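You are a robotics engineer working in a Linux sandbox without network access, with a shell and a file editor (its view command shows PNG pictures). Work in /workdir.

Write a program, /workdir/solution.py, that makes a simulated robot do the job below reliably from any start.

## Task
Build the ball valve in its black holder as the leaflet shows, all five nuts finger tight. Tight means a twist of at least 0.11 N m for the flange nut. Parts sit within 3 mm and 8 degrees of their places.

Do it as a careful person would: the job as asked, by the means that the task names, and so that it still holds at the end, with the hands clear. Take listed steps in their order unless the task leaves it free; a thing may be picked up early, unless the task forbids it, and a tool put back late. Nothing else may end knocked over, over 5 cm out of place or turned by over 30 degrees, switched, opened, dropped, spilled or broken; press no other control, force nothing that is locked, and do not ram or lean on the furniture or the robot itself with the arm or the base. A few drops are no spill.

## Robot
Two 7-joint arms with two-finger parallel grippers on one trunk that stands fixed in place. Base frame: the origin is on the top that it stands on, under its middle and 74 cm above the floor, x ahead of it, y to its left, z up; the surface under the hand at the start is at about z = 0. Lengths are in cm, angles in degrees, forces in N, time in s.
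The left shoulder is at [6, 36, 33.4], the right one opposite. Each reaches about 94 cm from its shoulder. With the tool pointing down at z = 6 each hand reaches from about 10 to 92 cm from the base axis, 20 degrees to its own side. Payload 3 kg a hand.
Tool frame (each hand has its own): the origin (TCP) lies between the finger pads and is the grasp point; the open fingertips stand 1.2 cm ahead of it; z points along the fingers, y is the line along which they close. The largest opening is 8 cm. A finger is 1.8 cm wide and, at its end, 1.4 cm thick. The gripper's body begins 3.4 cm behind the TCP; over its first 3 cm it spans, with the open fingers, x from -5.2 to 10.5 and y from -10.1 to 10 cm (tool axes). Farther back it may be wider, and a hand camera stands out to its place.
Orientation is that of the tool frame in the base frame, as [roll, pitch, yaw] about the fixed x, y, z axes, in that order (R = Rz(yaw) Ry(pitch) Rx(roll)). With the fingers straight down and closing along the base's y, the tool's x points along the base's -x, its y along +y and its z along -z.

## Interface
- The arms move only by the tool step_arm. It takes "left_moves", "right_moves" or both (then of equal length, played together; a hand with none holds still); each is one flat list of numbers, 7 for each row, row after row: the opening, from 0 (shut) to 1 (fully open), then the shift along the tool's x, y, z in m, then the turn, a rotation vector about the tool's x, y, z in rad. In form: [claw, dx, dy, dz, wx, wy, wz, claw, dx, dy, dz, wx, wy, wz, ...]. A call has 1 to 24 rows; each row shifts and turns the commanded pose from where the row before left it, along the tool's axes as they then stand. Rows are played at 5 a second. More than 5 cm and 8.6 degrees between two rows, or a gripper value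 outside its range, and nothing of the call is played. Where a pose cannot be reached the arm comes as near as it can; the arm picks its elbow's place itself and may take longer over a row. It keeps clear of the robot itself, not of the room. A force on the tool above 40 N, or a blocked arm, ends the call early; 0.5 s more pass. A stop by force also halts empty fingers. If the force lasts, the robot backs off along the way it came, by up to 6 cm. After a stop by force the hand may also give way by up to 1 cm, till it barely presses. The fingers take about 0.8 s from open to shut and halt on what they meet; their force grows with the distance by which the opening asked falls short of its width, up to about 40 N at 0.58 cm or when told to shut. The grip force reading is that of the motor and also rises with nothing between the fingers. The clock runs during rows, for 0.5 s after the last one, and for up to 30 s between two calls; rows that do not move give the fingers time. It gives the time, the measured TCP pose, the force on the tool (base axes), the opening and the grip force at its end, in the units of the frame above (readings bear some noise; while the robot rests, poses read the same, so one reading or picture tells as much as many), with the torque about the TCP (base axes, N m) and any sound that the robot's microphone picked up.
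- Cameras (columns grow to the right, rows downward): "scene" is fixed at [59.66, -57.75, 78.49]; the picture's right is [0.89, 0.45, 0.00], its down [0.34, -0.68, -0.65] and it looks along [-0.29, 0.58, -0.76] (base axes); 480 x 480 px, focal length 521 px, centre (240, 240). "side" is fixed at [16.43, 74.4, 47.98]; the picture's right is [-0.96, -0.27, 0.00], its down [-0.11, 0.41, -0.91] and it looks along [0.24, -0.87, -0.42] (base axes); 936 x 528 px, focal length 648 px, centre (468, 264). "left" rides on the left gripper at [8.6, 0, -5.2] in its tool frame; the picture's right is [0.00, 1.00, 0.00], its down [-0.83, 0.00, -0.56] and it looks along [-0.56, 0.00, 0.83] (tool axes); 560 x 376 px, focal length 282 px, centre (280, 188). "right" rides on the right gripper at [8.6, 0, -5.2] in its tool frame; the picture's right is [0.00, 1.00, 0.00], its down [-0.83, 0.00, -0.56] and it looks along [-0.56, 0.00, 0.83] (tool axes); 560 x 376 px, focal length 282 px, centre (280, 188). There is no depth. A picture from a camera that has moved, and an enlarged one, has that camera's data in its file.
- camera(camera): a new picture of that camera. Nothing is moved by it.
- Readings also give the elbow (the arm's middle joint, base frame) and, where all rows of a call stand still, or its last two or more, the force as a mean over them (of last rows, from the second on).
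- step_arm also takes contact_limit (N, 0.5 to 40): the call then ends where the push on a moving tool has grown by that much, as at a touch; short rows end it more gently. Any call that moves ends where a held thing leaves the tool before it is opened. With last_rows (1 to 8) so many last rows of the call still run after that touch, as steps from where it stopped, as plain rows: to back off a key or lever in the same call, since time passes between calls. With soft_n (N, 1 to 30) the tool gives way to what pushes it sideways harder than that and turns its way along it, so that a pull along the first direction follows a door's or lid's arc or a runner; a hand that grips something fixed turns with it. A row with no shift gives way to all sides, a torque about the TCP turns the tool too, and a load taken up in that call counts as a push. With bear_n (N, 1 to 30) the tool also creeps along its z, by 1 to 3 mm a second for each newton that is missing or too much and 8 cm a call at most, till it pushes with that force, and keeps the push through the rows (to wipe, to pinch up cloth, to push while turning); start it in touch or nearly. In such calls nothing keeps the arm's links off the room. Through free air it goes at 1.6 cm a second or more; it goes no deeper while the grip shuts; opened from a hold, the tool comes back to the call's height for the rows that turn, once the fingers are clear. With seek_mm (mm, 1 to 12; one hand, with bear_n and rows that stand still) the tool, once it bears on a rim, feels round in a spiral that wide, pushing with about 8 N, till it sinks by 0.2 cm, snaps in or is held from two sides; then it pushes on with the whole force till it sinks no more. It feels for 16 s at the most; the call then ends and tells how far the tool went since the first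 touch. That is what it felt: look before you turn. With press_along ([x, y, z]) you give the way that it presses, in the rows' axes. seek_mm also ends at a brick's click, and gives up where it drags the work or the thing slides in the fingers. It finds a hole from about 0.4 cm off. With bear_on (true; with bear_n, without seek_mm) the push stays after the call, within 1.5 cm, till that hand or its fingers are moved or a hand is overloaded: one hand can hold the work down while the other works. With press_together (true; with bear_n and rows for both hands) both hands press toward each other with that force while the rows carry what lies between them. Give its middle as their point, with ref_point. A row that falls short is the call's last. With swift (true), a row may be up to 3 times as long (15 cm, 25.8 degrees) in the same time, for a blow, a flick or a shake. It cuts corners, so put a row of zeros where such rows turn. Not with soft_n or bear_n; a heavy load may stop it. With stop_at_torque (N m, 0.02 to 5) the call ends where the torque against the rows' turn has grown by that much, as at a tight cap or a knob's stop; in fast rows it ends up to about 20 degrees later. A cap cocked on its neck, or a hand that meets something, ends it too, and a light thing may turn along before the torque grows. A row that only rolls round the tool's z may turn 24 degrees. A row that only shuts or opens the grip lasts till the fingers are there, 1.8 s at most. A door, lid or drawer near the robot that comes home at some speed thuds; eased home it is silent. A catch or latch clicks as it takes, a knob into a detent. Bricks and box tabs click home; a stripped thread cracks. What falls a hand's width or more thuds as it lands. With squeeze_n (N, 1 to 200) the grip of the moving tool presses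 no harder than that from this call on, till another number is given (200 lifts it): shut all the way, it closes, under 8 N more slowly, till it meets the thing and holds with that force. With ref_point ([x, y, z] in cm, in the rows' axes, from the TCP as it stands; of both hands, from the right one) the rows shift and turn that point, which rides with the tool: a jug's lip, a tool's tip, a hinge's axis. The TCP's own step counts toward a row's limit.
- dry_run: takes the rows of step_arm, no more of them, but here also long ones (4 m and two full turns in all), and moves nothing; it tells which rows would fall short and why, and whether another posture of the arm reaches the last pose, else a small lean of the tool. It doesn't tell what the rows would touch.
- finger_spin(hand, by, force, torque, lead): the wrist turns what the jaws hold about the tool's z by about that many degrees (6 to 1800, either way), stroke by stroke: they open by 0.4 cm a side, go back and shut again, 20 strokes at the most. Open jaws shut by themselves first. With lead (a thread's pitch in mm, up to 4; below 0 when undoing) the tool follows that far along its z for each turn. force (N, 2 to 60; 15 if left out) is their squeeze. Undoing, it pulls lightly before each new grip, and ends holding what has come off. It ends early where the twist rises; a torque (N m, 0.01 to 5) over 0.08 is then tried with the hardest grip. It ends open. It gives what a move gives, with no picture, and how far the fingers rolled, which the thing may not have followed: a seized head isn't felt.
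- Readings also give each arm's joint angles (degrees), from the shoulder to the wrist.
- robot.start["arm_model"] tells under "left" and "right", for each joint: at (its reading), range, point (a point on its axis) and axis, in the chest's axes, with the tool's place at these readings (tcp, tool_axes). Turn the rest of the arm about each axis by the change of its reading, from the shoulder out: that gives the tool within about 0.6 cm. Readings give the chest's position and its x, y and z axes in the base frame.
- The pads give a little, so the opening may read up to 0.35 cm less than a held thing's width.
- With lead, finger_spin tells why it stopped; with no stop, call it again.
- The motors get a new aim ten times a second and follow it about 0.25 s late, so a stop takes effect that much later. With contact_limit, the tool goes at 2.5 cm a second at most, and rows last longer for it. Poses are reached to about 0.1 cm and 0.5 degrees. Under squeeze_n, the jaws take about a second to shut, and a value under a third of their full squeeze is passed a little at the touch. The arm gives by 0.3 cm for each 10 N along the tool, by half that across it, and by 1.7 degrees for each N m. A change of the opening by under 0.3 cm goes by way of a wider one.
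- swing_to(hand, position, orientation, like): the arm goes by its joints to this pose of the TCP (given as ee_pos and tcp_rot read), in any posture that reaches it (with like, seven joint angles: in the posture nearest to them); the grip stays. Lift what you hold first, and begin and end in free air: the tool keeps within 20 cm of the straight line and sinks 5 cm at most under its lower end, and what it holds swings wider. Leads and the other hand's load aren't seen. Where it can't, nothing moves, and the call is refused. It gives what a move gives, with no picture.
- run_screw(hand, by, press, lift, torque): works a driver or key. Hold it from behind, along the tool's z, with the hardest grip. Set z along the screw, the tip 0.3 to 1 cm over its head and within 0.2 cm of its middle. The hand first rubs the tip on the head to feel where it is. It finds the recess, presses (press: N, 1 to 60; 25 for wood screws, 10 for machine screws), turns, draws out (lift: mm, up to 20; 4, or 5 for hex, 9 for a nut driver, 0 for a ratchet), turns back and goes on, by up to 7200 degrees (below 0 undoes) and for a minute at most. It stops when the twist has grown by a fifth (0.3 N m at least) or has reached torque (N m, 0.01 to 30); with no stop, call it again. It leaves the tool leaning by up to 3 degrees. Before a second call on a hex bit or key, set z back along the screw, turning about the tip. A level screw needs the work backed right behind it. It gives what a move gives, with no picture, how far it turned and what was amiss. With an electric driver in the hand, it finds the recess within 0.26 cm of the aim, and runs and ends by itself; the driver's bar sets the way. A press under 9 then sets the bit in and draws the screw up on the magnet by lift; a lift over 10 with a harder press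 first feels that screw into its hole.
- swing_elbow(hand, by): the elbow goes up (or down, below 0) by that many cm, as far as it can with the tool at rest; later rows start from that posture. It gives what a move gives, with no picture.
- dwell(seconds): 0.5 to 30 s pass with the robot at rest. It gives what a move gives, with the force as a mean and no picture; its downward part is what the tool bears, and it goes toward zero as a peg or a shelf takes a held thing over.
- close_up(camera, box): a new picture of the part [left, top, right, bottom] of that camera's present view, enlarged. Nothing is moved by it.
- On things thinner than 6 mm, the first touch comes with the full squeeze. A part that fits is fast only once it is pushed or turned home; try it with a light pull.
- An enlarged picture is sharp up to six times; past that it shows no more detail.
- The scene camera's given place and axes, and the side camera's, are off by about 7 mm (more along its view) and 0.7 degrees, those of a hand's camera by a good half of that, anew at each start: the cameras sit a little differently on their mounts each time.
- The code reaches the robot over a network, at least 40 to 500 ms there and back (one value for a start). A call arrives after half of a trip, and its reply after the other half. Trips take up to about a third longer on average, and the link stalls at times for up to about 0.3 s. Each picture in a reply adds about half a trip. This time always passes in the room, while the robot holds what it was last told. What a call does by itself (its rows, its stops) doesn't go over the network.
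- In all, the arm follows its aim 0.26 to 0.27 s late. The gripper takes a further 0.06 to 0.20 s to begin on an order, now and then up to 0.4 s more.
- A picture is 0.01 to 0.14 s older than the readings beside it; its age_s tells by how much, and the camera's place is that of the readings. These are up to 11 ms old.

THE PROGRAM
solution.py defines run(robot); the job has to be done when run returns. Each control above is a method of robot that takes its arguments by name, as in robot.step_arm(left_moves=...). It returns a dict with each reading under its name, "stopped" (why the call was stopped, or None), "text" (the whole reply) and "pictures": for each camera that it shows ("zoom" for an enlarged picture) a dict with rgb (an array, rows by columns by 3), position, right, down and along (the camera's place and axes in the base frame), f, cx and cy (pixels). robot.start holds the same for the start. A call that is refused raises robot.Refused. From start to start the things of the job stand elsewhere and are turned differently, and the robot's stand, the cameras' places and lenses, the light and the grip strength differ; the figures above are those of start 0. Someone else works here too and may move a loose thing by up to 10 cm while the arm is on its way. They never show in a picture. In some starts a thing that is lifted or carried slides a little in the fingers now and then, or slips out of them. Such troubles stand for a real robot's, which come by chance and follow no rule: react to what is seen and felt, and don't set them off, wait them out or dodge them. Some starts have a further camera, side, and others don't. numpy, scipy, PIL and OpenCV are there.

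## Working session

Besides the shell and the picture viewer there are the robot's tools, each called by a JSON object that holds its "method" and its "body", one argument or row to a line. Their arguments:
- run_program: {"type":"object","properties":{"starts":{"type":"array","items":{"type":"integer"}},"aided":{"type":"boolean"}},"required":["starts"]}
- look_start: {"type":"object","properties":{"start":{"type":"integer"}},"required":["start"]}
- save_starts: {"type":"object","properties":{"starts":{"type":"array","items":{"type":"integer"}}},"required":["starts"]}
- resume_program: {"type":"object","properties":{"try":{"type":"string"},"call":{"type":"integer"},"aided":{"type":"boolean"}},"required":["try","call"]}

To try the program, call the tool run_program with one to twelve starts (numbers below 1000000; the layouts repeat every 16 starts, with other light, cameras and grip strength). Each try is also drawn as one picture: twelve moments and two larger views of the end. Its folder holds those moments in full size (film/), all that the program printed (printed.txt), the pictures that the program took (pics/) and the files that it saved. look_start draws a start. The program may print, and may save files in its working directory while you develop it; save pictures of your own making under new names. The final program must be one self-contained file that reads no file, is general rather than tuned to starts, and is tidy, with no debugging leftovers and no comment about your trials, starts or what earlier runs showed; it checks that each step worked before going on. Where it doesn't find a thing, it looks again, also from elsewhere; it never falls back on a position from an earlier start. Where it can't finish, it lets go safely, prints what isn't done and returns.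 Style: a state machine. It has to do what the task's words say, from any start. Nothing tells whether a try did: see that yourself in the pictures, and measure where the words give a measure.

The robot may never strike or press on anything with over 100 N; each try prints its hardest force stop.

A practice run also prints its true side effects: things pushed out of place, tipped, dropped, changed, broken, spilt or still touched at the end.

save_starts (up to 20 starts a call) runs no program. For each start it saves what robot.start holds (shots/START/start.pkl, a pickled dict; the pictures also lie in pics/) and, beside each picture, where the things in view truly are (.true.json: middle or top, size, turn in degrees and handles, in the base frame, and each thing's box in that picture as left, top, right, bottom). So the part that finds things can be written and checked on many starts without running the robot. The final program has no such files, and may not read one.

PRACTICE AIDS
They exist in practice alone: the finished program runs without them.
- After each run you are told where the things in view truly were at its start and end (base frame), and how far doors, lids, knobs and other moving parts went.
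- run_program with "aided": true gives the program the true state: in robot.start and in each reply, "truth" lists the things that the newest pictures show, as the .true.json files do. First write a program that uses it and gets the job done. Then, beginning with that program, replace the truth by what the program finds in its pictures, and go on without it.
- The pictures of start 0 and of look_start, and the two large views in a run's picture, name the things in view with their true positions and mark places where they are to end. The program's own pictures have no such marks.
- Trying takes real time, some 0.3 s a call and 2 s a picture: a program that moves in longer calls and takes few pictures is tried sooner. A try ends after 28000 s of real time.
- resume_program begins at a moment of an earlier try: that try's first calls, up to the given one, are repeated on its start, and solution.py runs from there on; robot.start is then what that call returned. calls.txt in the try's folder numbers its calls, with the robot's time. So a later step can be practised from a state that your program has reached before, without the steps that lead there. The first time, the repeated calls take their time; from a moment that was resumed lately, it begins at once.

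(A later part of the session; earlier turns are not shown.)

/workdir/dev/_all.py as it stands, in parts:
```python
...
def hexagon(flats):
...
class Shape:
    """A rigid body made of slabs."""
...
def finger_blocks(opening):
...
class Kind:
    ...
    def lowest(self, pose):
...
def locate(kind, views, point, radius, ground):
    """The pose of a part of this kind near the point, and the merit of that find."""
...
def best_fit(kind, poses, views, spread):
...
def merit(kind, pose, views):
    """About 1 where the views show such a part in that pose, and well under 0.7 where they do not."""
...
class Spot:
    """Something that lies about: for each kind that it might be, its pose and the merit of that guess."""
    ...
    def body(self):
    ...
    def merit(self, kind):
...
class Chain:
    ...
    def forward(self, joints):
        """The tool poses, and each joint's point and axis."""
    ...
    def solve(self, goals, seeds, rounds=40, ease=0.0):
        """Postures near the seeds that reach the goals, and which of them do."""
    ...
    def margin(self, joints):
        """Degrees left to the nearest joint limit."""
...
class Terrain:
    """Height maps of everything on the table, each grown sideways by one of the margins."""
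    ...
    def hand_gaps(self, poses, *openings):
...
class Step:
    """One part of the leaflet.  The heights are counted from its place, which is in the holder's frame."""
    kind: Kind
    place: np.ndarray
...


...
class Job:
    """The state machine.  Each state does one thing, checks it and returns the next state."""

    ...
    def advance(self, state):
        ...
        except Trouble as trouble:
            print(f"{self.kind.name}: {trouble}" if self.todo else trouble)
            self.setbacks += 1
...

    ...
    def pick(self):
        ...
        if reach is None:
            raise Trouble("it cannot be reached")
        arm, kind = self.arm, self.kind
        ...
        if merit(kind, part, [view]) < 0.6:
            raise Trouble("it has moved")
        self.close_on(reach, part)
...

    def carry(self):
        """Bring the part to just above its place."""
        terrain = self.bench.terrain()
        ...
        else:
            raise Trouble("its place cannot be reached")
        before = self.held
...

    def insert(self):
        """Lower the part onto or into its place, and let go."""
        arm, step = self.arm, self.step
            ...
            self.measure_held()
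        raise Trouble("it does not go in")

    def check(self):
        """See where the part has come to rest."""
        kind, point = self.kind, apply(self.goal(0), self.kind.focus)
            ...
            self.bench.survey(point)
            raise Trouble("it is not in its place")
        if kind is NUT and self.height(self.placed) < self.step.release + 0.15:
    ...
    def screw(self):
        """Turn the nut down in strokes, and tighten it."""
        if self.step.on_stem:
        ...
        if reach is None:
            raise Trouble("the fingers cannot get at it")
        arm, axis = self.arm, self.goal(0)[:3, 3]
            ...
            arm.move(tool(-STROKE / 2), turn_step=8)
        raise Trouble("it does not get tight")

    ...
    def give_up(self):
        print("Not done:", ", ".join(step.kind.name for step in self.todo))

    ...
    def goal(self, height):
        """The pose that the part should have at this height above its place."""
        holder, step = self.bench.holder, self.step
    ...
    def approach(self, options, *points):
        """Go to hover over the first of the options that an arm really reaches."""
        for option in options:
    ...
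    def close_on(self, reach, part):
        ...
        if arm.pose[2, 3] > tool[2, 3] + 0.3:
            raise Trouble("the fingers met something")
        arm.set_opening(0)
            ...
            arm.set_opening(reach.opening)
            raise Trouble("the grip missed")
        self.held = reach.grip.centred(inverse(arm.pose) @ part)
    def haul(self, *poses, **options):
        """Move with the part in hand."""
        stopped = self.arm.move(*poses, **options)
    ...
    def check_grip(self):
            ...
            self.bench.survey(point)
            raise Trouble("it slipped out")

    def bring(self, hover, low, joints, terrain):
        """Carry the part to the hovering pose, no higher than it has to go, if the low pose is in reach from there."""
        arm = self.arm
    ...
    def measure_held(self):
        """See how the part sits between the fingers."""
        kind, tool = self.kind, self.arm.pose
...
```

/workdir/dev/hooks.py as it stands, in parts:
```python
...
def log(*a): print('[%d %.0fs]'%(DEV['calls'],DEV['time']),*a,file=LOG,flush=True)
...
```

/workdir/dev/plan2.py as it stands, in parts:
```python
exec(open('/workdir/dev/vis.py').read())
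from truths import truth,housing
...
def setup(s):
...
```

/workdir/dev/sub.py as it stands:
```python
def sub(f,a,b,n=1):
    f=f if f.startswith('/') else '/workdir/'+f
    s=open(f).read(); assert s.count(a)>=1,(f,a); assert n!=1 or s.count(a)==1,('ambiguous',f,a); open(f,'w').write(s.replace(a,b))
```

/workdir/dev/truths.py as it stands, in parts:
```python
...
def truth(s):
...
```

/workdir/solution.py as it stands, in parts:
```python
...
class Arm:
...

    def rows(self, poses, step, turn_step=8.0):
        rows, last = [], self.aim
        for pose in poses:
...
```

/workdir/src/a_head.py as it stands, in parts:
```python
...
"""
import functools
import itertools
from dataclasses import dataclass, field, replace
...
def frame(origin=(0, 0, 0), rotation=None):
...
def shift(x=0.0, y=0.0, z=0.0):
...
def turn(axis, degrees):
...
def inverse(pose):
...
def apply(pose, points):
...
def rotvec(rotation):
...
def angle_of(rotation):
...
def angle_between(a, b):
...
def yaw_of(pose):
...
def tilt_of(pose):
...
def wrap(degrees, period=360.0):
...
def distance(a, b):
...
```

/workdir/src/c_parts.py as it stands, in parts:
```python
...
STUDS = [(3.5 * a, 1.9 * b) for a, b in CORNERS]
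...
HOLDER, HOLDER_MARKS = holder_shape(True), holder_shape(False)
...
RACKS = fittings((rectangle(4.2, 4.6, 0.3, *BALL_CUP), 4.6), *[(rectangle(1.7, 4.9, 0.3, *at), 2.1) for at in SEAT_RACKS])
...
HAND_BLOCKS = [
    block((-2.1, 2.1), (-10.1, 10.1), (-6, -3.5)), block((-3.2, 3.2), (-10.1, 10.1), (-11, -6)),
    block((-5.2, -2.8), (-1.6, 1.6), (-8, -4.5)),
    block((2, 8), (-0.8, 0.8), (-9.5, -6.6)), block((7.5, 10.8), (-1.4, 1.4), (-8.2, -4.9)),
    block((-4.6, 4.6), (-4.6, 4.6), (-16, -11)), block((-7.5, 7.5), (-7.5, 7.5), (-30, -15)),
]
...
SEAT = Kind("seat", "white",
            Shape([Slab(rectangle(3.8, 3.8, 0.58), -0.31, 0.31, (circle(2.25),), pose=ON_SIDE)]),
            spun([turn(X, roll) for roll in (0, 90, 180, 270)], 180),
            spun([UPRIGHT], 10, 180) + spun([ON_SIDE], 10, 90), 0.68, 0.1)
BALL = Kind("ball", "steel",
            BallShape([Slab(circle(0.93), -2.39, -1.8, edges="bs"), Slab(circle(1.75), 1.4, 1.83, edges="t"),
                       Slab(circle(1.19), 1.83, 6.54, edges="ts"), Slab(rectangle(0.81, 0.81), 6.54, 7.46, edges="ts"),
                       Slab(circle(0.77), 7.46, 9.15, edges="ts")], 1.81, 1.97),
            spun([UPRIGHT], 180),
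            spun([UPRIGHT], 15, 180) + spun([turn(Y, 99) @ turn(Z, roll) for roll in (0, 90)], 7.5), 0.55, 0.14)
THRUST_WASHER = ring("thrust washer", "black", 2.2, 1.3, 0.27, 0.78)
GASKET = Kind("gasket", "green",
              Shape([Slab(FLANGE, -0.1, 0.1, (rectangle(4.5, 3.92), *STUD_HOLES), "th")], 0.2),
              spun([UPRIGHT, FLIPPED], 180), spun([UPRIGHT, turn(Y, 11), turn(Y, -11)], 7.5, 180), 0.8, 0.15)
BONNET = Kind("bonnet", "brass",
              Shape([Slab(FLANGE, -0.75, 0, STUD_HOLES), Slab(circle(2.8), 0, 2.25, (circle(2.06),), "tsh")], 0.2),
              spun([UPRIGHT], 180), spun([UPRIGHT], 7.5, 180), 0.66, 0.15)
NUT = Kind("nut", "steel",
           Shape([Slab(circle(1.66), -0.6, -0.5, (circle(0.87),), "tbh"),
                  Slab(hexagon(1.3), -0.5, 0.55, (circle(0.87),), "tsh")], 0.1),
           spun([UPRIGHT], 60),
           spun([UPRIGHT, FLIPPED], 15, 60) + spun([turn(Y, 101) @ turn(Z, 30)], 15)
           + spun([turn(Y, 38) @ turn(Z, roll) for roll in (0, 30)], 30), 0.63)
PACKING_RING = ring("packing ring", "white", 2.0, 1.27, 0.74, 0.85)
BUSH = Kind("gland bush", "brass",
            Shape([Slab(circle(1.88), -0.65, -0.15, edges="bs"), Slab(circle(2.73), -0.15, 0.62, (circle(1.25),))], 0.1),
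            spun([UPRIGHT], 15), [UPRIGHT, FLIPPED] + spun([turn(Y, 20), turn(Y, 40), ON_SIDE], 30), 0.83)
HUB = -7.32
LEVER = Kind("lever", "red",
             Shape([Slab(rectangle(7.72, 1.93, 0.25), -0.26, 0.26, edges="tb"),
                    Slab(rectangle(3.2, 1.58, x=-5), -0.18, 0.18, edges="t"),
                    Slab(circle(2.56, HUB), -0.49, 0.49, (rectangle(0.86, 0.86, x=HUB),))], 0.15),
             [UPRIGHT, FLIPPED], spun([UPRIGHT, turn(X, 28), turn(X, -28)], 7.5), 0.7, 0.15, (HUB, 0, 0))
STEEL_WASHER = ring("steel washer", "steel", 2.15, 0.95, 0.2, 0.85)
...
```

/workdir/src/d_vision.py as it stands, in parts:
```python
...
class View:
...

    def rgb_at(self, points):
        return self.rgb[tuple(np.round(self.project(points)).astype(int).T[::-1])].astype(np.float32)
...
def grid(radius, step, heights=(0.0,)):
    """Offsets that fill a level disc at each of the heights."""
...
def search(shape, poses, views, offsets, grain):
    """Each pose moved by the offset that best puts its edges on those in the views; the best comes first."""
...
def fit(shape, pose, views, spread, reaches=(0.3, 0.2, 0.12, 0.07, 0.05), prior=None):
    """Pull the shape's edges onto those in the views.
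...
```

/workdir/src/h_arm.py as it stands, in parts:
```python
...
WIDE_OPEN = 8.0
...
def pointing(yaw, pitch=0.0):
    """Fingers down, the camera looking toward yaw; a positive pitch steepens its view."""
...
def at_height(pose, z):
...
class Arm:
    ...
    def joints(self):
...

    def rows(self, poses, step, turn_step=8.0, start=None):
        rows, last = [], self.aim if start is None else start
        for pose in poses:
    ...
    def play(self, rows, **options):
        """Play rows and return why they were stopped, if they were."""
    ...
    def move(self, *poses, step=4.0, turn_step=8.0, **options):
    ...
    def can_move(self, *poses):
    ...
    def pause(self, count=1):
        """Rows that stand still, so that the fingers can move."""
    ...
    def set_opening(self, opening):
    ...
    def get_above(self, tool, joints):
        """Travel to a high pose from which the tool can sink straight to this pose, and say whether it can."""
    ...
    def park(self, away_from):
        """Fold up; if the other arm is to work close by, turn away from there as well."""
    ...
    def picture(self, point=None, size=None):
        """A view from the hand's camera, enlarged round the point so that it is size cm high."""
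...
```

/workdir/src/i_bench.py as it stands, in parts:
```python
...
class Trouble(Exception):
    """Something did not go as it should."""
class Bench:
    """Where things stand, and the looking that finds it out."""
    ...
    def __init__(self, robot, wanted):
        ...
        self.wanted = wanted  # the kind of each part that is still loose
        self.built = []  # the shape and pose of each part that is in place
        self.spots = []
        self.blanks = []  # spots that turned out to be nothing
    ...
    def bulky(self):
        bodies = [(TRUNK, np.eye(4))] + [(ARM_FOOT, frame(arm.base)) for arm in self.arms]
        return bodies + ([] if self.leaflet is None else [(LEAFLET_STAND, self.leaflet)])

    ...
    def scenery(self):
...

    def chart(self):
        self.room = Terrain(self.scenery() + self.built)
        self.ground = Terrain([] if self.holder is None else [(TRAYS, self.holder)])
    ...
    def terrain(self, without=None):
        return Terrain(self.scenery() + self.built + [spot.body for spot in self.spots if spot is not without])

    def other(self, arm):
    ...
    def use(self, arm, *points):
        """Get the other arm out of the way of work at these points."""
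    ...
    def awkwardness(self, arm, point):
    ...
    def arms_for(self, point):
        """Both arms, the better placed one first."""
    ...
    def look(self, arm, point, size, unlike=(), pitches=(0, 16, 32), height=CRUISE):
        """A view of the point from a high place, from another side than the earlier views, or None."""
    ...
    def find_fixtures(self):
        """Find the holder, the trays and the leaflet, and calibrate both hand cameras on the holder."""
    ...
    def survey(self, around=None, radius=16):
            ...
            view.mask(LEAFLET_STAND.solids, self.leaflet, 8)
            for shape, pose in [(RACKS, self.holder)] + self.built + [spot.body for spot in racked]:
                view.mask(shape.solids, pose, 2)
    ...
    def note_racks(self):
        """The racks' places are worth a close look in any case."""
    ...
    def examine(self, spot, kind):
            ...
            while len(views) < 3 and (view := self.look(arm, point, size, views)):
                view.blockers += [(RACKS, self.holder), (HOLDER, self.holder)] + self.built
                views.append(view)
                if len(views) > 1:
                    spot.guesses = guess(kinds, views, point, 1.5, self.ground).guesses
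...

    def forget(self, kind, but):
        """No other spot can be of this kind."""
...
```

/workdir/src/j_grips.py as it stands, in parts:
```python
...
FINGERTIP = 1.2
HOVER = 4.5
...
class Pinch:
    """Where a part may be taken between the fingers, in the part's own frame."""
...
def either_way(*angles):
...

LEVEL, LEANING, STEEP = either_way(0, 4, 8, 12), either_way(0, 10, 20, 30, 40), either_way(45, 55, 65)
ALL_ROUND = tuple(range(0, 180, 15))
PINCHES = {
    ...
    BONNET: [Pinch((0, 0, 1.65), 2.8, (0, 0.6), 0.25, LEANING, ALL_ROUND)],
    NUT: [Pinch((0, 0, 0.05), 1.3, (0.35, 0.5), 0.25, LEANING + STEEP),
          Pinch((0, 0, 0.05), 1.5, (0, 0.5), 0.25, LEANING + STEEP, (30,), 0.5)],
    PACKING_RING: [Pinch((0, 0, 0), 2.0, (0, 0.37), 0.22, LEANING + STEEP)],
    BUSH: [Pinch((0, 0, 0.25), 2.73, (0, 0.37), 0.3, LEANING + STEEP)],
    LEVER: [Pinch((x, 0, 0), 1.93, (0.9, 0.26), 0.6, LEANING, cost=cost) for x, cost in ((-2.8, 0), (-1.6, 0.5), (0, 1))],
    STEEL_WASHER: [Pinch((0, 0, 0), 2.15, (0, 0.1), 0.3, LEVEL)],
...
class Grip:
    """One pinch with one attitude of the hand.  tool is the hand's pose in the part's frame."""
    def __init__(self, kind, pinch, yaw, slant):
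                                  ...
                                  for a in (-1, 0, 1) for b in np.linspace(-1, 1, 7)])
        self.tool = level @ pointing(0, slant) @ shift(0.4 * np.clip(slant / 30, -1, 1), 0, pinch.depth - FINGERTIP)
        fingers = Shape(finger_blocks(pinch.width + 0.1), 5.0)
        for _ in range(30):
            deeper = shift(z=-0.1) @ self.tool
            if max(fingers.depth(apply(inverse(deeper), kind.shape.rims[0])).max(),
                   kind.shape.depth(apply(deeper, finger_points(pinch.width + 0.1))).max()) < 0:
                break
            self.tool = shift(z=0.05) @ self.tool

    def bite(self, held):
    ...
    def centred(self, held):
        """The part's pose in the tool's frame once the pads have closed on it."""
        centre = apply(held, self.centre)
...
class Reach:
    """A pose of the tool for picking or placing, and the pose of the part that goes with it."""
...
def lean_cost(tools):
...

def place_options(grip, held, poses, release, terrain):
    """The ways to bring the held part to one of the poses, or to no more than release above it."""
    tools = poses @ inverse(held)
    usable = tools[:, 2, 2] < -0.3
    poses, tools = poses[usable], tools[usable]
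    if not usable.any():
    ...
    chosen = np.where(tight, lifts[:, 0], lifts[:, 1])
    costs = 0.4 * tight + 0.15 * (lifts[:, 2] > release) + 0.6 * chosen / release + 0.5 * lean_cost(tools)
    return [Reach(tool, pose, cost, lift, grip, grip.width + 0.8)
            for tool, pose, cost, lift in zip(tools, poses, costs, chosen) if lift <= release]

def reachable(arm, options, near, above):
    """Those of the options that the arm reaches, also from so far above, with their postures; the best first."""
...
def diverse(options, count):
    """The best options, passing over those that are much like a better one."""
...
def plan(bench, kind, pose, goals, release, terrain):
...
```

```bash
cd /workdir && PYTHONPATH=dev python3 - <<'E'
from sub import sub
G='src/j_grips.py'
sub(G,'''LEVEL, LEANING, STEEP = either_way(0, 4, 8, 12), either_way(0, 10, 20, 30, 40), either_way(45, 55, 65)
''','''LEVEL, LEANING = either_way(0, 4, 8, 12), either_way(0, 10, 20, 30, 40)
STEEP = either_way(45, 55, 65, 80, 100, 120, 135)  # for parts that lie on their side or upside down
''')
sub(G,'''    NUT: [Pinch((0, 0, 0.05), 1.3, (0.35, 0.5), 0.25, LEANING + STEEP),
          Pinch((0, 0, 0.05), 1.5, (0, 0.5), 0.25, LEANING + STEEP, (30,), 0.5)],''','''    NUT: [Pinch((0, 0, 0.05), 1.3, (0.35, 0.5), 0.25, LEANING),
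          Pinch((0, 0, 0.05), 1.5, (0, 0.5), 0.25, LEANING, (30,), 0.5),
          Pinch((0, 0, -0.1), 1.66, (0, 0.45), 0.4, STEEP + either_way(35), (0, 30), 0.5)],''')
sub(G,'''    LEVER: [Pinch((x, 0, 0), 1.93, (0.9, 0.26), 0.6, LEANING, cost=cost) for x, cost in ((-2.8, 0), (-1.6, 0.5), (0, 1))],''',
'''    LEVER: [Pinch((x, 0, 0), 1.93, (0.9, 0.26), 0.6, LEANING, (yaw,), cost)
            for x, yaw, cost in ((-2.8, 0, 0), (-1.6, 0, 0.5), (0, 0, 1), (-2.8, 180, 2))],''')
sub(G,'''        self.tool = level @ pointing(0, slant) @ shift(0.4 * np.clip(slant / 30, -1, 1), 0, pinch.depth - FINGERTIP)
''','''        steep = slant not in LEANING + LEVEL
        self.tool = level @ pointing(0, slant) @ shift(0 if steep else 0.4 * np.clip(slant / 30, -1, 1), 0,
                                                       pinch.depth - FINGERTIP)
        away = frame(-self.tool[:3, 2] if steep else Z)
''')
sub(G,'''            deeper = shift(z=-0.1) @ self.tool
''','''            deeper = frame(-0.1 * away) @ self.tool
''')
sub(G,'''        away = frame(-self.tool[:3, 2] if steep else Z)
''','''        away = -self.tool[:3, 2] if steep else Z
''')
sub(G,'''            self.tool = shift(z=0.05) @ self.tool
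''','''            self.tool = frame(0.05 * away) @ self.tool
''')
sub(G,'''def place_options(grip, held, poses, release, terrain):
    """The ways to bring the held part to one of the poses, or to no more than release above it."""
    tools = poses @ inverse(held)
    usable = tools[:, 2, 2] < -0.3
    poses, tools = poses[usable], tools[usable]''','''def place_options(grip, held, goals, release, terrain):
    """The ways to bring the held part to one of the goals, or to no more than release above it.

    goals holds the poses and what each of them costs.
    """
    tools = goals[0] @ inverse(held)
    usable = (tools[:, 2, 2] < -0.3) & (np.abs(tools[:, 2, 1]) < 0.6)
    poses, tools = goals[0][usable], tools[usable]''')
sub(G,'''0.5 * lean_cost(tools)
''','''0.5 * lean_cost(tools)
    costs += goals[1][usable]
''')
s=open('/workdir/'+G).read()
s+='''

def steadying_options(bench, lever, terrain):
    """Ways to hold the lever's end from beyond it, which leave room for the other hand above the stem."""
    pinch = Pinch((2.7, 0, 0), 1.93, (0.9, 0.26), 0.6, ())
    arm = max(bench.arms, key=lambda arm: arm.base @ lever[:3, 0])
    options = []
    for (yaw, side), slant in itertools.product(((0, 1), (180, -1)), (35, 45, 55, 65, 75)):
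        grip = Grip(LEVER, pinch, yaw, side * slant)
        if terrain.hand_gaps(lever[None] @ grip.tool, 4.0)[0, 2] > 0:
            options.append(Reach(lever @ grip.tool, lever, abs(slant - 60) / 30 + 0.5 * (side > 0), 0.0, grip, 4.0))
    return reachable(arm, options, arm.joints, 10)
'''
open('/workdir/'+G,'w').write(s)

B='src/i_bench.py'
sub(B,'''        return bodies + ([] if self.leaflet is None''','''        bodies += [(Shape(HAND_BLOCKS + finger_blocks(arm.opening), 5.0), arm.pose) for arm in self.arms if arm.steadying]
        return bodies + ([] if self.leaflet is None''')
sub(B,'''    def forget(self, kind, but):''','''    def resting_poses(self, kind, arm, terrain):
        """Poses for a part on two open stretches of the table, and their costs; upright is best."""
        points = apply(self.holder, self.TABLE)
        under = terrain.height(points[:, None] + grid(min(kind.reach, 7.5) + 1.5, 0.7), 2)
        crowding = (terrain.height(points[:, None] + grid(22, 3)) > 5).mean(1)
        costs = 8 * crowding + [self.awkwardness(arm, point) for point in points]
        costs += 100 * ((np.ptp(under, axis=1) > 0.1) | (under.max(1) > 1))
        rests = [rest for rest in kind.rests if tilt_of(rest) < 1 or 85 < tilt_of(rest) < 105]
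        poses = []
        for _ in range(2):
            k = np.argmin(costs)
            poses += [shift(*points[k, :2], under[k].max() - kind.lowest(rest)) @ rest for rest in rests]
            costs += 50 * (np.linalg.norm(points - points[k], axis=1) < 15)
        goals = (np.array(poses)[:, None] @ np.array(kind.twins)).reshape(-1, 4, 4)
        return goals, np.repeat([tilt_of(pose) / 40 for pose in poses], len(kind.twins))

    def forget(self, kind, but):''')
E
cat > src/k_job.py <<'E'
# ---------------------------------------------------------------- the job


@dataclass(eq=False)
class Step:
    """One part of the leaflet.  The heights are counted from its place, which is in the holder's frame."""
    kind: Kind
    place: np.ndarray
    entry: float  # where it first meets what guides it
    release: float  # from where it finds home by itself
    on_stem: bool = False


STEPS = [
    Step(SEAT, shift(-1.9, 0, 4), 4.15, 1.9),
    Step(SEAT, shift(1.9, 0, 4), 4.15, 1.9),
    Step(BALL, shift(z=4), 5.0, 0.3),
    Step(THRUST_WASHER, shift(z=6.0), 7.35, 4.3, True),
    Step(GASKET, shift(z=6.4), 2.45, 1.5),
    Step(BONNET, shift(z=7.3), 6.65, 1.5, True),
    *[Step(NUT, shift(*stud, 7.98), 1.35, 0.95) for stud in STUDS],
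    Step(PACKING_RING, shift(z=8.87), 4.7, 1.5, True),
    Step(BUSH, shift(z=9.9), 3.95, 0.6, True),
    Step(LEVER, shift(-HUB, 0, 11.1), 2.6, 0.3, True),
    Step(STEEL_WASHER, shift(z=11.7), 1.6, 1.1, True),
    Step(NUT, shift(z=12.4), 1.4, 1.0, True),
]
STEM_TOP = 13.15
THREAD_PITCH = 0.125
STROKE = 60.0  # degrees that a nut is turned between two grips
SNUG = 0.1  # the twist, in N m, that ends the quick strokes
TIGHT = 0.18  # the twist that a nut is left with
SETBACKS = 8  # how often one step may go wrong


class Job:
    """The state machine.  Each state does one thing, checks it and returns the next state."""

    def __init__(self, robot):
        self.todo = list(STEPS)
        self.bench = Bench(robot, [step.kind for step in STEPS])
        self.setbacks = 0
        self.spot = None  # where the present part lies
        self.passed = []  # spots whose parts could not be taken
        self.arm = self.grip = None
        self.held = None  # the part's pose in the tool's frame
        self.placing = self.twin = None  # how the hand will put it in
        self.placed = None  # where it was seen after that

    @property
    def step(self):
        return self.todo[0]

    @property
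    def kind(self):
        return self.step.kind

    def run(self, state=None):
        state = state or self.survey
        while state:
            state = self.advance(state)

    def advance(self, state):
        try:
            return state()
        except Trouble as trouble:
            print(f"{self.kind.name}: {trouble}" if self.todo else trouble)
            self.setbacks += 1
            return self.recover if self.setbacks <= SETBACKS else self.give_up

    # ------------------------------------------------------------ states

    def survey(self):
        self.bench.find_fixtures()
        self.bench.note_racks()
        self.bench.survey()
        self.bench.find(BALL)
        return self.find

    def find(self):
        passed, self.passed = self.passed, []
        others = [spot for spot in self.bench.spots if spot.kind is self.kind and spot not in passed]
        self.spot = self.bench.find(self.kind, passed if others else [])
        self.passed = passed
        return self.pick

    def pick(self):
        """Take the part in a grip that lets it be put in or, failing that, be laid somewhere better."""
        bench, kind, pose = self.bench, self.kind, self.spot.pose
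        terrain = bench.terrain(self.spot)
        reach = self.approach(plan(bench, kind, pose, self.goals(), self.step.release, terrain), self.goal(0)[:3, 3])
        onward = self.carry
        if reach is None:
            rests = bench.resting_poses(kind, bench.arms_for(pose[:3, 3])[0], terrain)
            reach, onward = self.approach(plan(bench, kind, pose, rests, 0.5, terrain)), self.put_down
        if reach is None:
            self.passed.append(self.spot)
            raise Trouble("it cannot be reached")
        view = self.close_view(apply(reach.part, reach.grip.centre), kind)
        part = fit(kind.shape, reach.part, self.spot.views + [view], (0.1, 0.1, 0.05, 2, 2, 3), (0.2, 0.12, 0.07, 0.05))
        if merit(kind, part, [view]) < 0.6:
            raise Trouble("it has moved")
        self.close_on(reach, part)
        bench.spots.remove(self.spot)
        self.haul(shift(z=2) @ self.arm.aim, step=0.5)
        self.haul(shift(z=HOVER - 2) @ self.arm.aim)
        self.measure_held()
        return onward

    def carry(self):
        """Bring the part to just above its place."""
        terrain = self.bench.terrain()
        options = place_options(self.grip, self.held, self.goals(), self.step.release, terrain)
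        for option in diverse(reachable(self.arm, options, self.arm.joints, self.step.entry + 3), 4):
            self.placing, self.twin = option, inverse(self.goal(0)) @ option.part
            if self.bring(self.tool(self.step.entry + 1.3), self.tool(option.lift), option.joints, terrain):
                break
        else:
            raise Trouble("its place cannot be reached")
        before = self.held
        self.measure_held()
        slid = distance(before, self.held) > 0.3 or angle_of(inverse(before) @ self.held) > 5
        return self.carry if slid else self.insert

    def insert(self):
        """Lower the part onto or into its place, and let go."""
        arm, step = self.arm, self.step
        nudges = [(0, 0), (0, 0)] + [radius * n for radius in (0.08, 0.16) for n in hexagon(1).normals]
        for nudge in nudges:
            if step.on_stem:
                self.measure_stem([self.close_view(apply(self.bench.holder, [0, 0, 11.5]), BUSH)])
            arm.aim = arm.pose
            aside = shift(*nudge)
            self.haul(aside @ self.tool(step.entry + 0.3), step=0.5)
            heights = np.linspace(step.entry + 0.3, self.placing.lift + 0.03, 5)[1:]
            self.haul(*[aside @ self.tool(height) for height in heights], step=0.15, contact_limit=4)
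            if self.height(arm.pose @ self.held) < step.release + 0.1:
                if step.kind is LEVER:
                    self.align_lever()
                self.let_go(self.placing.opening)
                return self.check
            self.haul(at_height(arm.aim, self.tool(step.entry + 1.0)[2, 3]), step=0.5)
            self.measure_held()
        raise Trouble("it does not go in")

    def check(self):
        """See where the part has come to rest."""
        kind, point = self.kind, apply(self.goal(0), self.kind.focus)
        views = []
        for rise in (6, 10):
            self.arm.move(shift(z=rise) @ self.arm.aim)
            views.append(self.close_view(point + 2.5 * Z * (point[2] < 10), BONNET))
        self.measure_stem(views)
        self.placed, worth = self.seek_placed(views)
        for _ in range(2):
            if worth < 0.8 and (view := self.bench.look(self.arm, point + 2.5 * Z, 12, views)):
                views.append(self.bench.blocked(view))
                self.placed, worth = self.seek_placed(views)
        if worth < 0.65:
            self.bench.survey(point)
            raise Trouble("it is not in its place")
        if kind is NUT and self.height(self.placed) < self.step.release + 0.15:
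            return self.steady if self.step.on_stem else self.screw
        if self.height(self.placed) > 0.22:
            self.spot = Spot(self.placed[:3, 3], {kind: (self.placed, worth)}, views)
            self.bench.spots.append(self.spot)
            self.setbacks += 1
            return self.pick
        return self.tick_off

    def steady(self):
        """Hold the lever along the pipe with one hand, so that the stem cannot turn with its nut."""
        bench = self.bench
        lever = bench.built[LEVER.shape][0]
        reach = self.approach(steadying_options(bench, lever, bench.terrain(without=LEVER.shape)))
        if reach is None:
            raise Trouble("the lever cannot be held")
        self.arm.aim = self.arm.pose
        self.arm.move(reach.tool, step=0.4, contact_limit=4)
        self.arm.set_opening(reach.grip.width - 0.2)
        self.align_lever()
        self.arm.steadying = True
        bench.chart()
        return self.screw

    def screw(self):
        """Turn the nut down in strokes, and tighten it."""
        terrain = self.bench.terrain()
        reach = self.approach(spin_options(self.bench, self.placed, self.goal(0), terrain), self.goal(0)[:3, 3])
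        if reach is None:
            raise Trouble("the fingers cannot get at it")
        arm, axis = self.arm, self.goal(0)[:3, 3]

        def tool(roll):
            return shift(z=self.height(self.placed)) @ frame(axis) @ turn(Z, -roll) @ frame(-axis) @ reach.tool

        arm.aim = arm.pose
        arm.move(shift(z=1) @ tool(-STROKE / 2))
        arm.move(tool(-STROKE / 2), step=0.3, contact_limit=5)
        for _ in range(12):
            rows, last = [], arm.aim
            for k in range(6):
                sunk = shift(z=-THREAD_PITCH * (k + 1) / 6)
                for claw, goal in ((1.1, sunk @ tool(STROKE / 2)), (2.1, sunk @ tool(-STROKE / 2))):
                    arm.claw = claw
                    rows += arm.pause() + arm.rolls(last, goal)
                    last = goal
            stopped = arm.play(rows, stop_at_torque=SNUG)
            if stopped and self.tighten(tool):
                arm.set_opening(2.1)
                arm.move(shift(z=HOVER) @ arm.aim)
                self.measure_nut()
                return self.tick_off
            arm.set_opening(2.1)
            self.measure_nut()
            arm.move(tool(-STROKE / 2))
        raise Trouble("it does not get tight")

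    def put_down(self):
        """Lay the part on an open stretch of the table, upright if the grip allows."""
        bench, arm = self.bench, self.arm
        terrain = bench.terrain()
        options = place_options(self.grip, self.held, bench.resting_poses(self.kind, arm, terrain), 0.6, terrain)
        for option in diverse(reachable(arm, options, arm.joints, 6), 4):
            low = shift(z=option.lift + 0.03) @ option.tool
            if self.bring(shift(z=1.5) @ low, low, option.joints, terrain):
                self.haul(low, step=0.2, contact_limit=4)
                self.let_go(option.opening)
                bench.spots.append(Spot(option.part[:3, 3], {self.kind: (option.part, 1.5)}))
                self.setbacks += 1
                return self.find
        raise Trouble("there is no place to lay it")

    def tick_off(self):
        self.bench.built.setdefault(self.kind.shape, []).append(self.placed)
        self.bench.wanted.remove(self.kind)
        self.bench.chart()
        self.todo.pop(0)
        self.setbacks, self.passed = 0, []
        return self.find if self.todo else self.finish

    def recover(self):
        if self.bench.leaflet is None:
            return self.survey
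        return self.find if self.held is None else self.put_down

    def finish(self):
        for arm in sorted(self.bench.arms, key=lambda arm: arm.steadying):
            if arm.steadying:
                arm.set_opening(4)
                arm.steadying = False
                self.bench.chart()
            if arm.parked is None:
                arm.park(self.bench.holder[:3, 3])

    def give_up(self):
        print("Not done:", ", ".join(step.kind.name for step in self.todo))

    # ------------------------------------------------------------ places

    @property
    def ball(self):
        return self.bench.built[BALL.shape][0]

    def stem_yaw(self):
        return wrap(yaw_of(self.ball) - yaw_of(self.bench.holder), 180)

    def goal(self, height):
        """The pose that the part should have at this height above its place."""
        holder, step = self.bench.holder, self.step
        pose = shift(z=height) @ holder @ turn(Z, self.stem_yaw() if step.kind is LEVER else 0) @ step.place
        if not step.on_stem:
            return pose
        along = min(step.kind.lowest(pose), STEM_TOP) - self.ball[2, 3]
        lean = (apply(self.ball, along * Z) - holder[:3, 3]) * [1, 1, 0]
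        return frame(lean * (np.clip((height - 2.5) / 2, 0, 1) if step.kind is BONNET else 1)) @ pose

    def goals(self):
        return self.goal(0) @ np.array(self.kind.twins), np.zeros(len(self.kind.twins))

    def tool(self, height):
        return self.goal(height) @ self.twin @ inverse(self.held)

    def height(self, part):
        return (apply(part, self.kind.focus) - apply(self.goal(0), self.kind.focus))[2]

    # ------------------------------------------------------------ moves

    def approach(self, options, *points):
        """Go to hover over the first of the options that an arm really reaches."""
        for option in options:
            tool = shift(z=option.lift) @ option.tool
            self.bench.use(option.arm, tool[:3, 3], *points)
            self.arm, self.grip = option.arm, option.grip
            if self.arm.get_above(tool, option.joints):
                self.arm.claw = min(option.opening, WIDE_OPEN)
                if not self.arm.move(shift(z=HOVER) @ tool):
                    return option
        return None

    def close_on(self, reach, part):
        arm = self.arm
        tool = shift(z=reach.lift) @ part @ inverse(reach.part) @ reach.tool
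        arm.aim = arm.pose
        if not arm.move(shift(z=1.5) @ tool, step=1.5):
            arm.move(tool, step=0.2, contact_limit=4)
        if arm.pose[2, 3] > tool[2, 3] + 0.3:
            raise Trouble("the fingers met something")
        arm.set_opening(0)
        if abs(arm.opening - reach.grip.width + 0.1) > 0.3:
            arm.set_opening(reach.opening)
            raise Trouble("the grip missed")
        self.held = reach.grip.centred(inverse(arm.pose) @ part)

    def haul(self, *poses, **options):
        """Move with the part in hand."""
        stopped = self.arm.move(*poses, **options)
        self.check_grip()
        return stopped

    def check_grip(self):
        if self.arm.opening < 0.3:
            point = self.arm.pose[:3, 3]
            self.let_go(WIDE_OPEN)
            self.bench.survey(point)
            raise Trouble("it slipped out")

    def bring(self, hover, low, joints, terrain):
        """Carry the part to the hovering pose, no higher than it has to go, if the low pose is in reach from there."""
        arm = self.arm
        self.bench.use(arm, hover[:3, 3])
        way = arm.chain.forward(np.linspace(arm.joints, arm.chain.solve(hover[None], joints[None])[0][0], 61))[0]
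        way[0], way[-1] = arm.aim, hover
        load = apply(self.held, self.kind.shape.hull)
        gaps = np.minimum(terrain.hand_gaps(way, self.grip.width), terrain.gaps(way, load))[:, 2]
        needed = ndimage.maximum_filter1d(way[:, 2, 3] - gaps + 2, 9)
        needed[0], needed[-1] = max(needed[0], way[0, 2, 3]), max(needed[-1], hover[2, 3])
        heights = np.minimum(np.maximum.accumulate(needed), np.maximum.accumulate(needed[::-1])[::-1])
        path = [at_height(pose, z) for pose, z in zip(way[::4], heights[::4])]
        if arm.can_move(*path, low):
            return not self.haul(*path, hover)
        arrived = arm.get_above(low, joints)
        self.check_grip()
        return arrived and not self.haul(hover)

    def let_go(self, opening):
        self.arm.set_opening(opening)
        self.held = None

    def align_lever(self):
        """With the lever in hand, turn it and the ball along the pipe."""
        holder, yaw = self.bench.holder, self.stem_yaw()
        turns = [holder @ turn(Z, -degrees) @ inverse(holder) for degrees in np.linspace(0, yaw, 2 + int(abs(yaw) / 4))]
        if abs(yaw) > 1 and not self.arm.move(*[change @ self.arm.aim for change in turns[1:]], step=0.7):
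            self.bench.turn_stem(turns[-1])

    def tighten(self, tool):
        arm = self.arm
        arm.set_opening(0)
        for _ in range(15):
            arm.play(arm.rows([arm.aim @ turn(Z, 2)], 1.0) + arm.pause(3))
            log('   tighten', round(yaw_of(arm.pose), 1), arm.torque, arm.opening)
            if abs(arm.torque) > TIGHT:
                return True
        return False

    # ------------------------------------------------------------ measuring

    def close_view(self, point, kind):
        return self.bench.blocked(self.arm.picture(point, min(2 * kind.reach + 2, 10)))

    def measure_held(self):
        """See how the part sits between the fingers."""
        kind, tool = self.kind, self.arm.pose
        prior = tool @ self.held
        view = self.close_view(apply(prior, kind.focus), kind)
        lever = prior[:3, 3] - apply(prior, self.grip.centre)
        x, y, z = tool[:3, :3].T
        spread = np.array([np.r_[0.05 * x, 0, 0, 0], np.r_[0.03 * y, 0, 0, 0], np.r_[0.1 * Z, 0, 0, 0]]
                          + [np.radians(degrees) * np.r_[np.cross(axis, lever), axis]
                             for axis, degrees in ((x, 1), (y, 4), (z, 1))]).T
        part = fit(kind.shape, prior, [view], spread, (0.25, 0.15, 0.1, 0.06, 0.04))
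        worth = merit(kind, part, [view])
        self.held = inverse(tool) @ part
        return worth

    def measure_stem(self, views):
        """Follow the ball, which is free to turn and to lean a little, and the lever with it."""
        bench = self.bench
        if BALL.shape not in bench.built:
            return
        load = [] if self.held is None else [(self.kind.shape, self.arm.pose @ self.held)]
        if LEVER.shape in bench.built:
            lever, = bench.built[LEVER.shape]
            turns = [bench.holder @ turn(Z, yaw) @ inverse(bench.holder) for yaw in range(-40, 41, 2)]
            clear = [view.without(LEVER.shape, load) for view in views]
            found = search(LEVER.shape, [change @ lever for change in turns], clear, grid(0, 1), 0.1)[0][1]
            bench.turn_stem(found @ inverse(lever))
        upright = bench.holder @ shift(z=4) @ turn(Z, self.stem_yaw())
        clear = [view.without(BALL.shape, load) for view in views]
        spread = (0.03, 0.03, 0.02, 1.5, 1.5, 0 if LEVER.shape in bench.built else 15)
        bench.built[BALL.shape] = [fit(BALL.shape, self.ball, clear, spread, (0.2, 0.12, 0.07, 0.05, 0.04), upright)]

    def seek_placed(self, views):
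        kind, step = self.kind, self.step
        poses = [self.goal(0) @ turn(Z, yaw) for yaw in (range(0, 60, 10) if kind is NUT else [0])]
        offsets = grid(0.1, 0.1, np.arange(0, step.entry + 0.5, 0.1))
        found = [pose for _, pose in search(kind.shape, poses, views, offsets, kind.grain)[:2]]
        return best_fit(kind, [self.goal(0)] + found, views, (0.05, 0.05, 0.15, 3, 3, 6))

    def measure_nut(self):
        view = self.close_view(self.placed[:3, 3], NUT)
        poses = [self.placed @ turn(Z, yaw) for yaw in range(0, 60, 10)]
        found = search(NUT.shape, poses, [view], grid(0, 1, np.arange(-0.25, 0.1, 0.04)), 0.05)[:2]
        self.placed, worth = best_fit(NUT, [pose for _, pose in found], [view], (0.02, 0.02, 0.1, 0.5, 0.5, 8))
        return worth


def run(robot):
    Job(robot).run()
E
PYTHONPATH=dev python3 - <<'E'
from sub import sub
B='src/i_bench.py'
sub(B,'''        self.built = []  # the shape and pose of each part that is in place
''','''        self.built = {}  # the poses of the parts that are in place, by their shapes
''')
sub(B,'''Terrain(self.scenery() + self.built)''','''Terrain(self.scenery() + self.assembly())''')
sub(B,'''        return Terrain(self.scenery() + self.built + [spot.body for spot in self.spots if spot is not without])
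''','''        """Everything on the table but one spot or one built part's shape."""
        return Terrain(self.scenery() + [body for body in self.assembly() if body[0] is not without]
                       + [spot.body for spot in self.spots if spot is not without])

    def blocked(self, view):
        """The view, knowing what may stand in its way."""
        view.blockers += [(RACKS, self.holder), (HOLDER, self.holder)] + self.assembly()
        return view

    def turn_stem(self, change):
        for shape in {BALL.shape, LEVER.shape} & set(self.built):
            self.built[shape] = [change @ pose for pose in self.built[shape]]
''')
sub(B,'''    def chart(self):''','''    def assembly(self):
        return [(shape, pose) for shape, poses in self.built.items() for pose in poses]

    def chart(self):''')
sub(B,'''[(RACKS, self.holder)] + self.built + [spot.body''','''[(RACKS, self.holder)] + self.assembly() + [spot.body''')
sub(B,'''                view.blockers += [(RACKS, self.holder), (HOLDER, self.holder)] + self.built
                views.append(view)
''','''                views.append(self.blocked(view))
''')
sub('src/d_vision.py','''    def rgb_at(self, points):''','''    def without(self, shape, others=()):
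        """The same picture with this shape no longer among the blockers, and with further ones."""
        view = copy.copy(self)
        view.blockers = [body for body in self.blockers if body[0] is not shape] + list(others)
        return view

    def rgb_at(self, points):''')
sub('src/a_head.py','import functools\n','import copy\nimport functools\n')
sub('src/h_arm.py','''    def rows(self, poses, step, turn_step=8.0, start=None):''','''    def rolls(self, start, goal):
        """Quick rows that roll the tool about its own axis and shift it along that."""
        change = inverse(start) @ goal
        count = int(np.ceil(angle_of(change) / 23.5))
        return [[self.claw / WIDE_OPEN, 0, 0, change[2, 3] / 100 / count, 0, 0, rotvec(change)[2] / count]] * count

    def rows(self, poses, step, turn_step=8.0, start=None):''')
sub('src/h_arm.py','''turn_step=8.0, start=None):
        rows, last = [], self.aim if start is None else start''','''turn_step=8.0):
        rows, last = [], self.aim''')
E
cat > dev/plan4.py <<'E'
exec(open('/workdir/dev/plan2.py').read().split("if __name__")[0])
C=pickle.load(open('dev/cal012.pkl','rb'))
KK={'seat':SEAT,'ball':BALL,'thrust':THRUST_WASHER,'gasket':GASKET,'bonnet':BONNET,'nut':NUT,'ring':PACKING_RING,'bush':BUSH,'lever':LEVER,'steel':STEEL_WASHER}
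def real(s):
    j=setup(s); b=j.bench; M,H=C[s]; tr=pickle.load(open(f'runs/012_start{s}/truth.pkl','rb'))
    for k,t in enumerate(tr):
        F=sorted(glob.glob(f'runs/012_start{s}/part_*_{k}_?.pkl'))
        if len(F)<2 or not t['tilt']: continue
        V=[load(f) for f in F]
        for v in V: v.pose=v.reported@M[v.raw['hand']]; v.blockers=[(RACKS,H)]
        K=KK[F[0].split('_')[-3]]; sp=min([x for x in b.spots if x.kind is K],key=lambda x:np.linalg.norm(x.point-t['centre']))
        p=sp.point if not(K is BALL and t['tilt']>50) else np.array(t['centre'])+[-3.4,0,0]
        sp.guesses={K:locate(K,V,p,1.,b.ground)}; sp.point=sp.pose[:3,3]
    return j
def walk(j,s):
    b=j.bench; out=[]; t0=time.time()
    while j.todo:
        K=j.kind; sp=[x for x in b.spots if x.kind is K]
        if sp:
            sp=sp[0]; T=b.terrain(sp); P=plan(b,K,sp.pose,j.goals(),j.step.release,T); tag=''
            if not P: P=plan(b,K,sp.pose,b.resting_poses(K,b.arms_for(sp.point)[0],T),.5,T); tag='PUTDOWN'
            if tag or tilt_of(sp.pose)>2 or P[0].cost>2.5: out.append('%s t%d %s:%s'%(K.name[:4],tilt_of(sp.pose),tag,'%d/%.1f%s l%d'%(len(P),P[0].cost,P[0].arm.name[0],angle_between(P[0].tool[:3,2],-Z)) if P else 'NONE %s'%(sp.point.round())))
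            b.spots.remove(sp)
        j.placed=j.goal(0)
        if K is NUT and j.step.on_stem:
            O=steadying_options(b,b.built[LEVER.shape][0],b.terrain(LEVER.shape)); out.append('steady '+str([(o.arm.name[0],int(round(angle_between(o.tool[:3,2],-Z))*np.sign(o.tool[2,0])),int(o.arm.chain.margin(o.joints))) for o in O[:4]]))
        j.tick_off()
    print(s,'%.0fs'%(time.time()-t0),' | '.join(out))
if __name__=='__main__':
    for s in [int(a) for a in sys.argv[1:]]: walk(real(s) if s in C else setup(s),s)
E
export OMP_NUM_THREADS=1; (python3 dev/plan4.py 0 1 2 3 4 5 13 15 > v/p1.txt 2>&1 &  python3 dev/plan4.py 6 7 8 9 10 11 12 14  > v/p2.txt 2>&1; wait); cat v/p1.txt v/p2.txt
```

```text
0 5s steady [('r', -55, 16), ('r', -65, 16), ('r', -45, 17), ('r', -75, 17)]
1 5s pack t40 :6/2.6r l10 | nut t99 PUTDOWN:6/5.9l l1 | steady [('r', -55, 26), ('r', -65, 25), ('r', -45, 28), ('r', -75, 24)]
2 6s gask t6 :1/2.2r l5 | bonn t5 :6/1.0l l5 | glan t32 :6/1.4l l3 | steady [('r', -55, 35), ('r', -65, 39), ('r', -45, 30), ('r', -75, 44)]
3 4s nut t101 PUTDOWN:NONE [ 18. -25.   1.] | steady [('r', -55, 14), ('r', -65, 13), ('r', -45, 16), ('r', 55, 14)]
4 5s steady [('r', -55, 21), ('r', -65, 20), ('r', -45, 22), ('r', 55, 21)]
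5 5s nut t101 PUTDOWN:NONE [36. -0.  1.] | stee t0 :3/2.8l l7 | nut t101 :2/4.6l l36 | steady [('r', -55, 26), ('r', -65, 25), ('r', -45, 28), ('r', -75, 24)]
13 4s nut t42 :6/3.1r l19 | pack t0 :6/4.1r l29 | leve t0 :6/3.3r l0 | steady [('r', -65, 15), ('r', -55, 11), ('r', -75, 18), ('r', 65, 15)]
15 5s steady [('r', -55, 35), ('r', -65, 39), ('r', -45, 30), ('r', -75, 44)]
6 5s gask t11 PUTDOWN:NONE [35. 31.  1.] | nut t97 PUTDOWN:2/7.5l l22 | nut t41 :4/3.0l l19 | nut t37 :6/1.8l l18 | leve t21 :1/2.8l l21 | steady [('r', -55, 14), ('r', -65, 13), ('r', -45, 16), ('r', 55, 14)]
7 4s steady [('r', -55, 14), ('r', -65, 13), ('r', -45, 17), ('r', 55, 14)]
8 5s steady [('r', -55, 16), ('r', -65, 16), ('r', -45, 17), ('r', -75, 17)]
9 4s gask t0 :3/2.8l l19 | steady [('r', -55, 21), ('r', -65, 20), ('r', -45, 22), ('r', 55, 21)]
10 4s nut t0 :6/2.9l l29 | steady []
11 4s ball t100 PUTDOWN:6/4.4l l35 | gask t11 PUTDOWN:NONE [38. 36.  1.] | leve t7 :4/2.0l l7 | steady [('r', -55, 21), ('r', -65, 20), ('r', -45, 22), ('r', 55, 21)]
12 4s glan t44 :6/2.0l l14 | steady [('r', -55, 21), ('r', -65, 20), ('r', -45, 22), ('r', 55, 21)]
14 5s gask t0 :4/2.8l l11 | nut t0 :6/2.7r l20 | nut t101 PUTDOWN:NONE [49. -2.  1.] | steady [('r', -55, 26), ('r', -65, 25), ('r', -45, 28), ('r', -75, 24)]
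```

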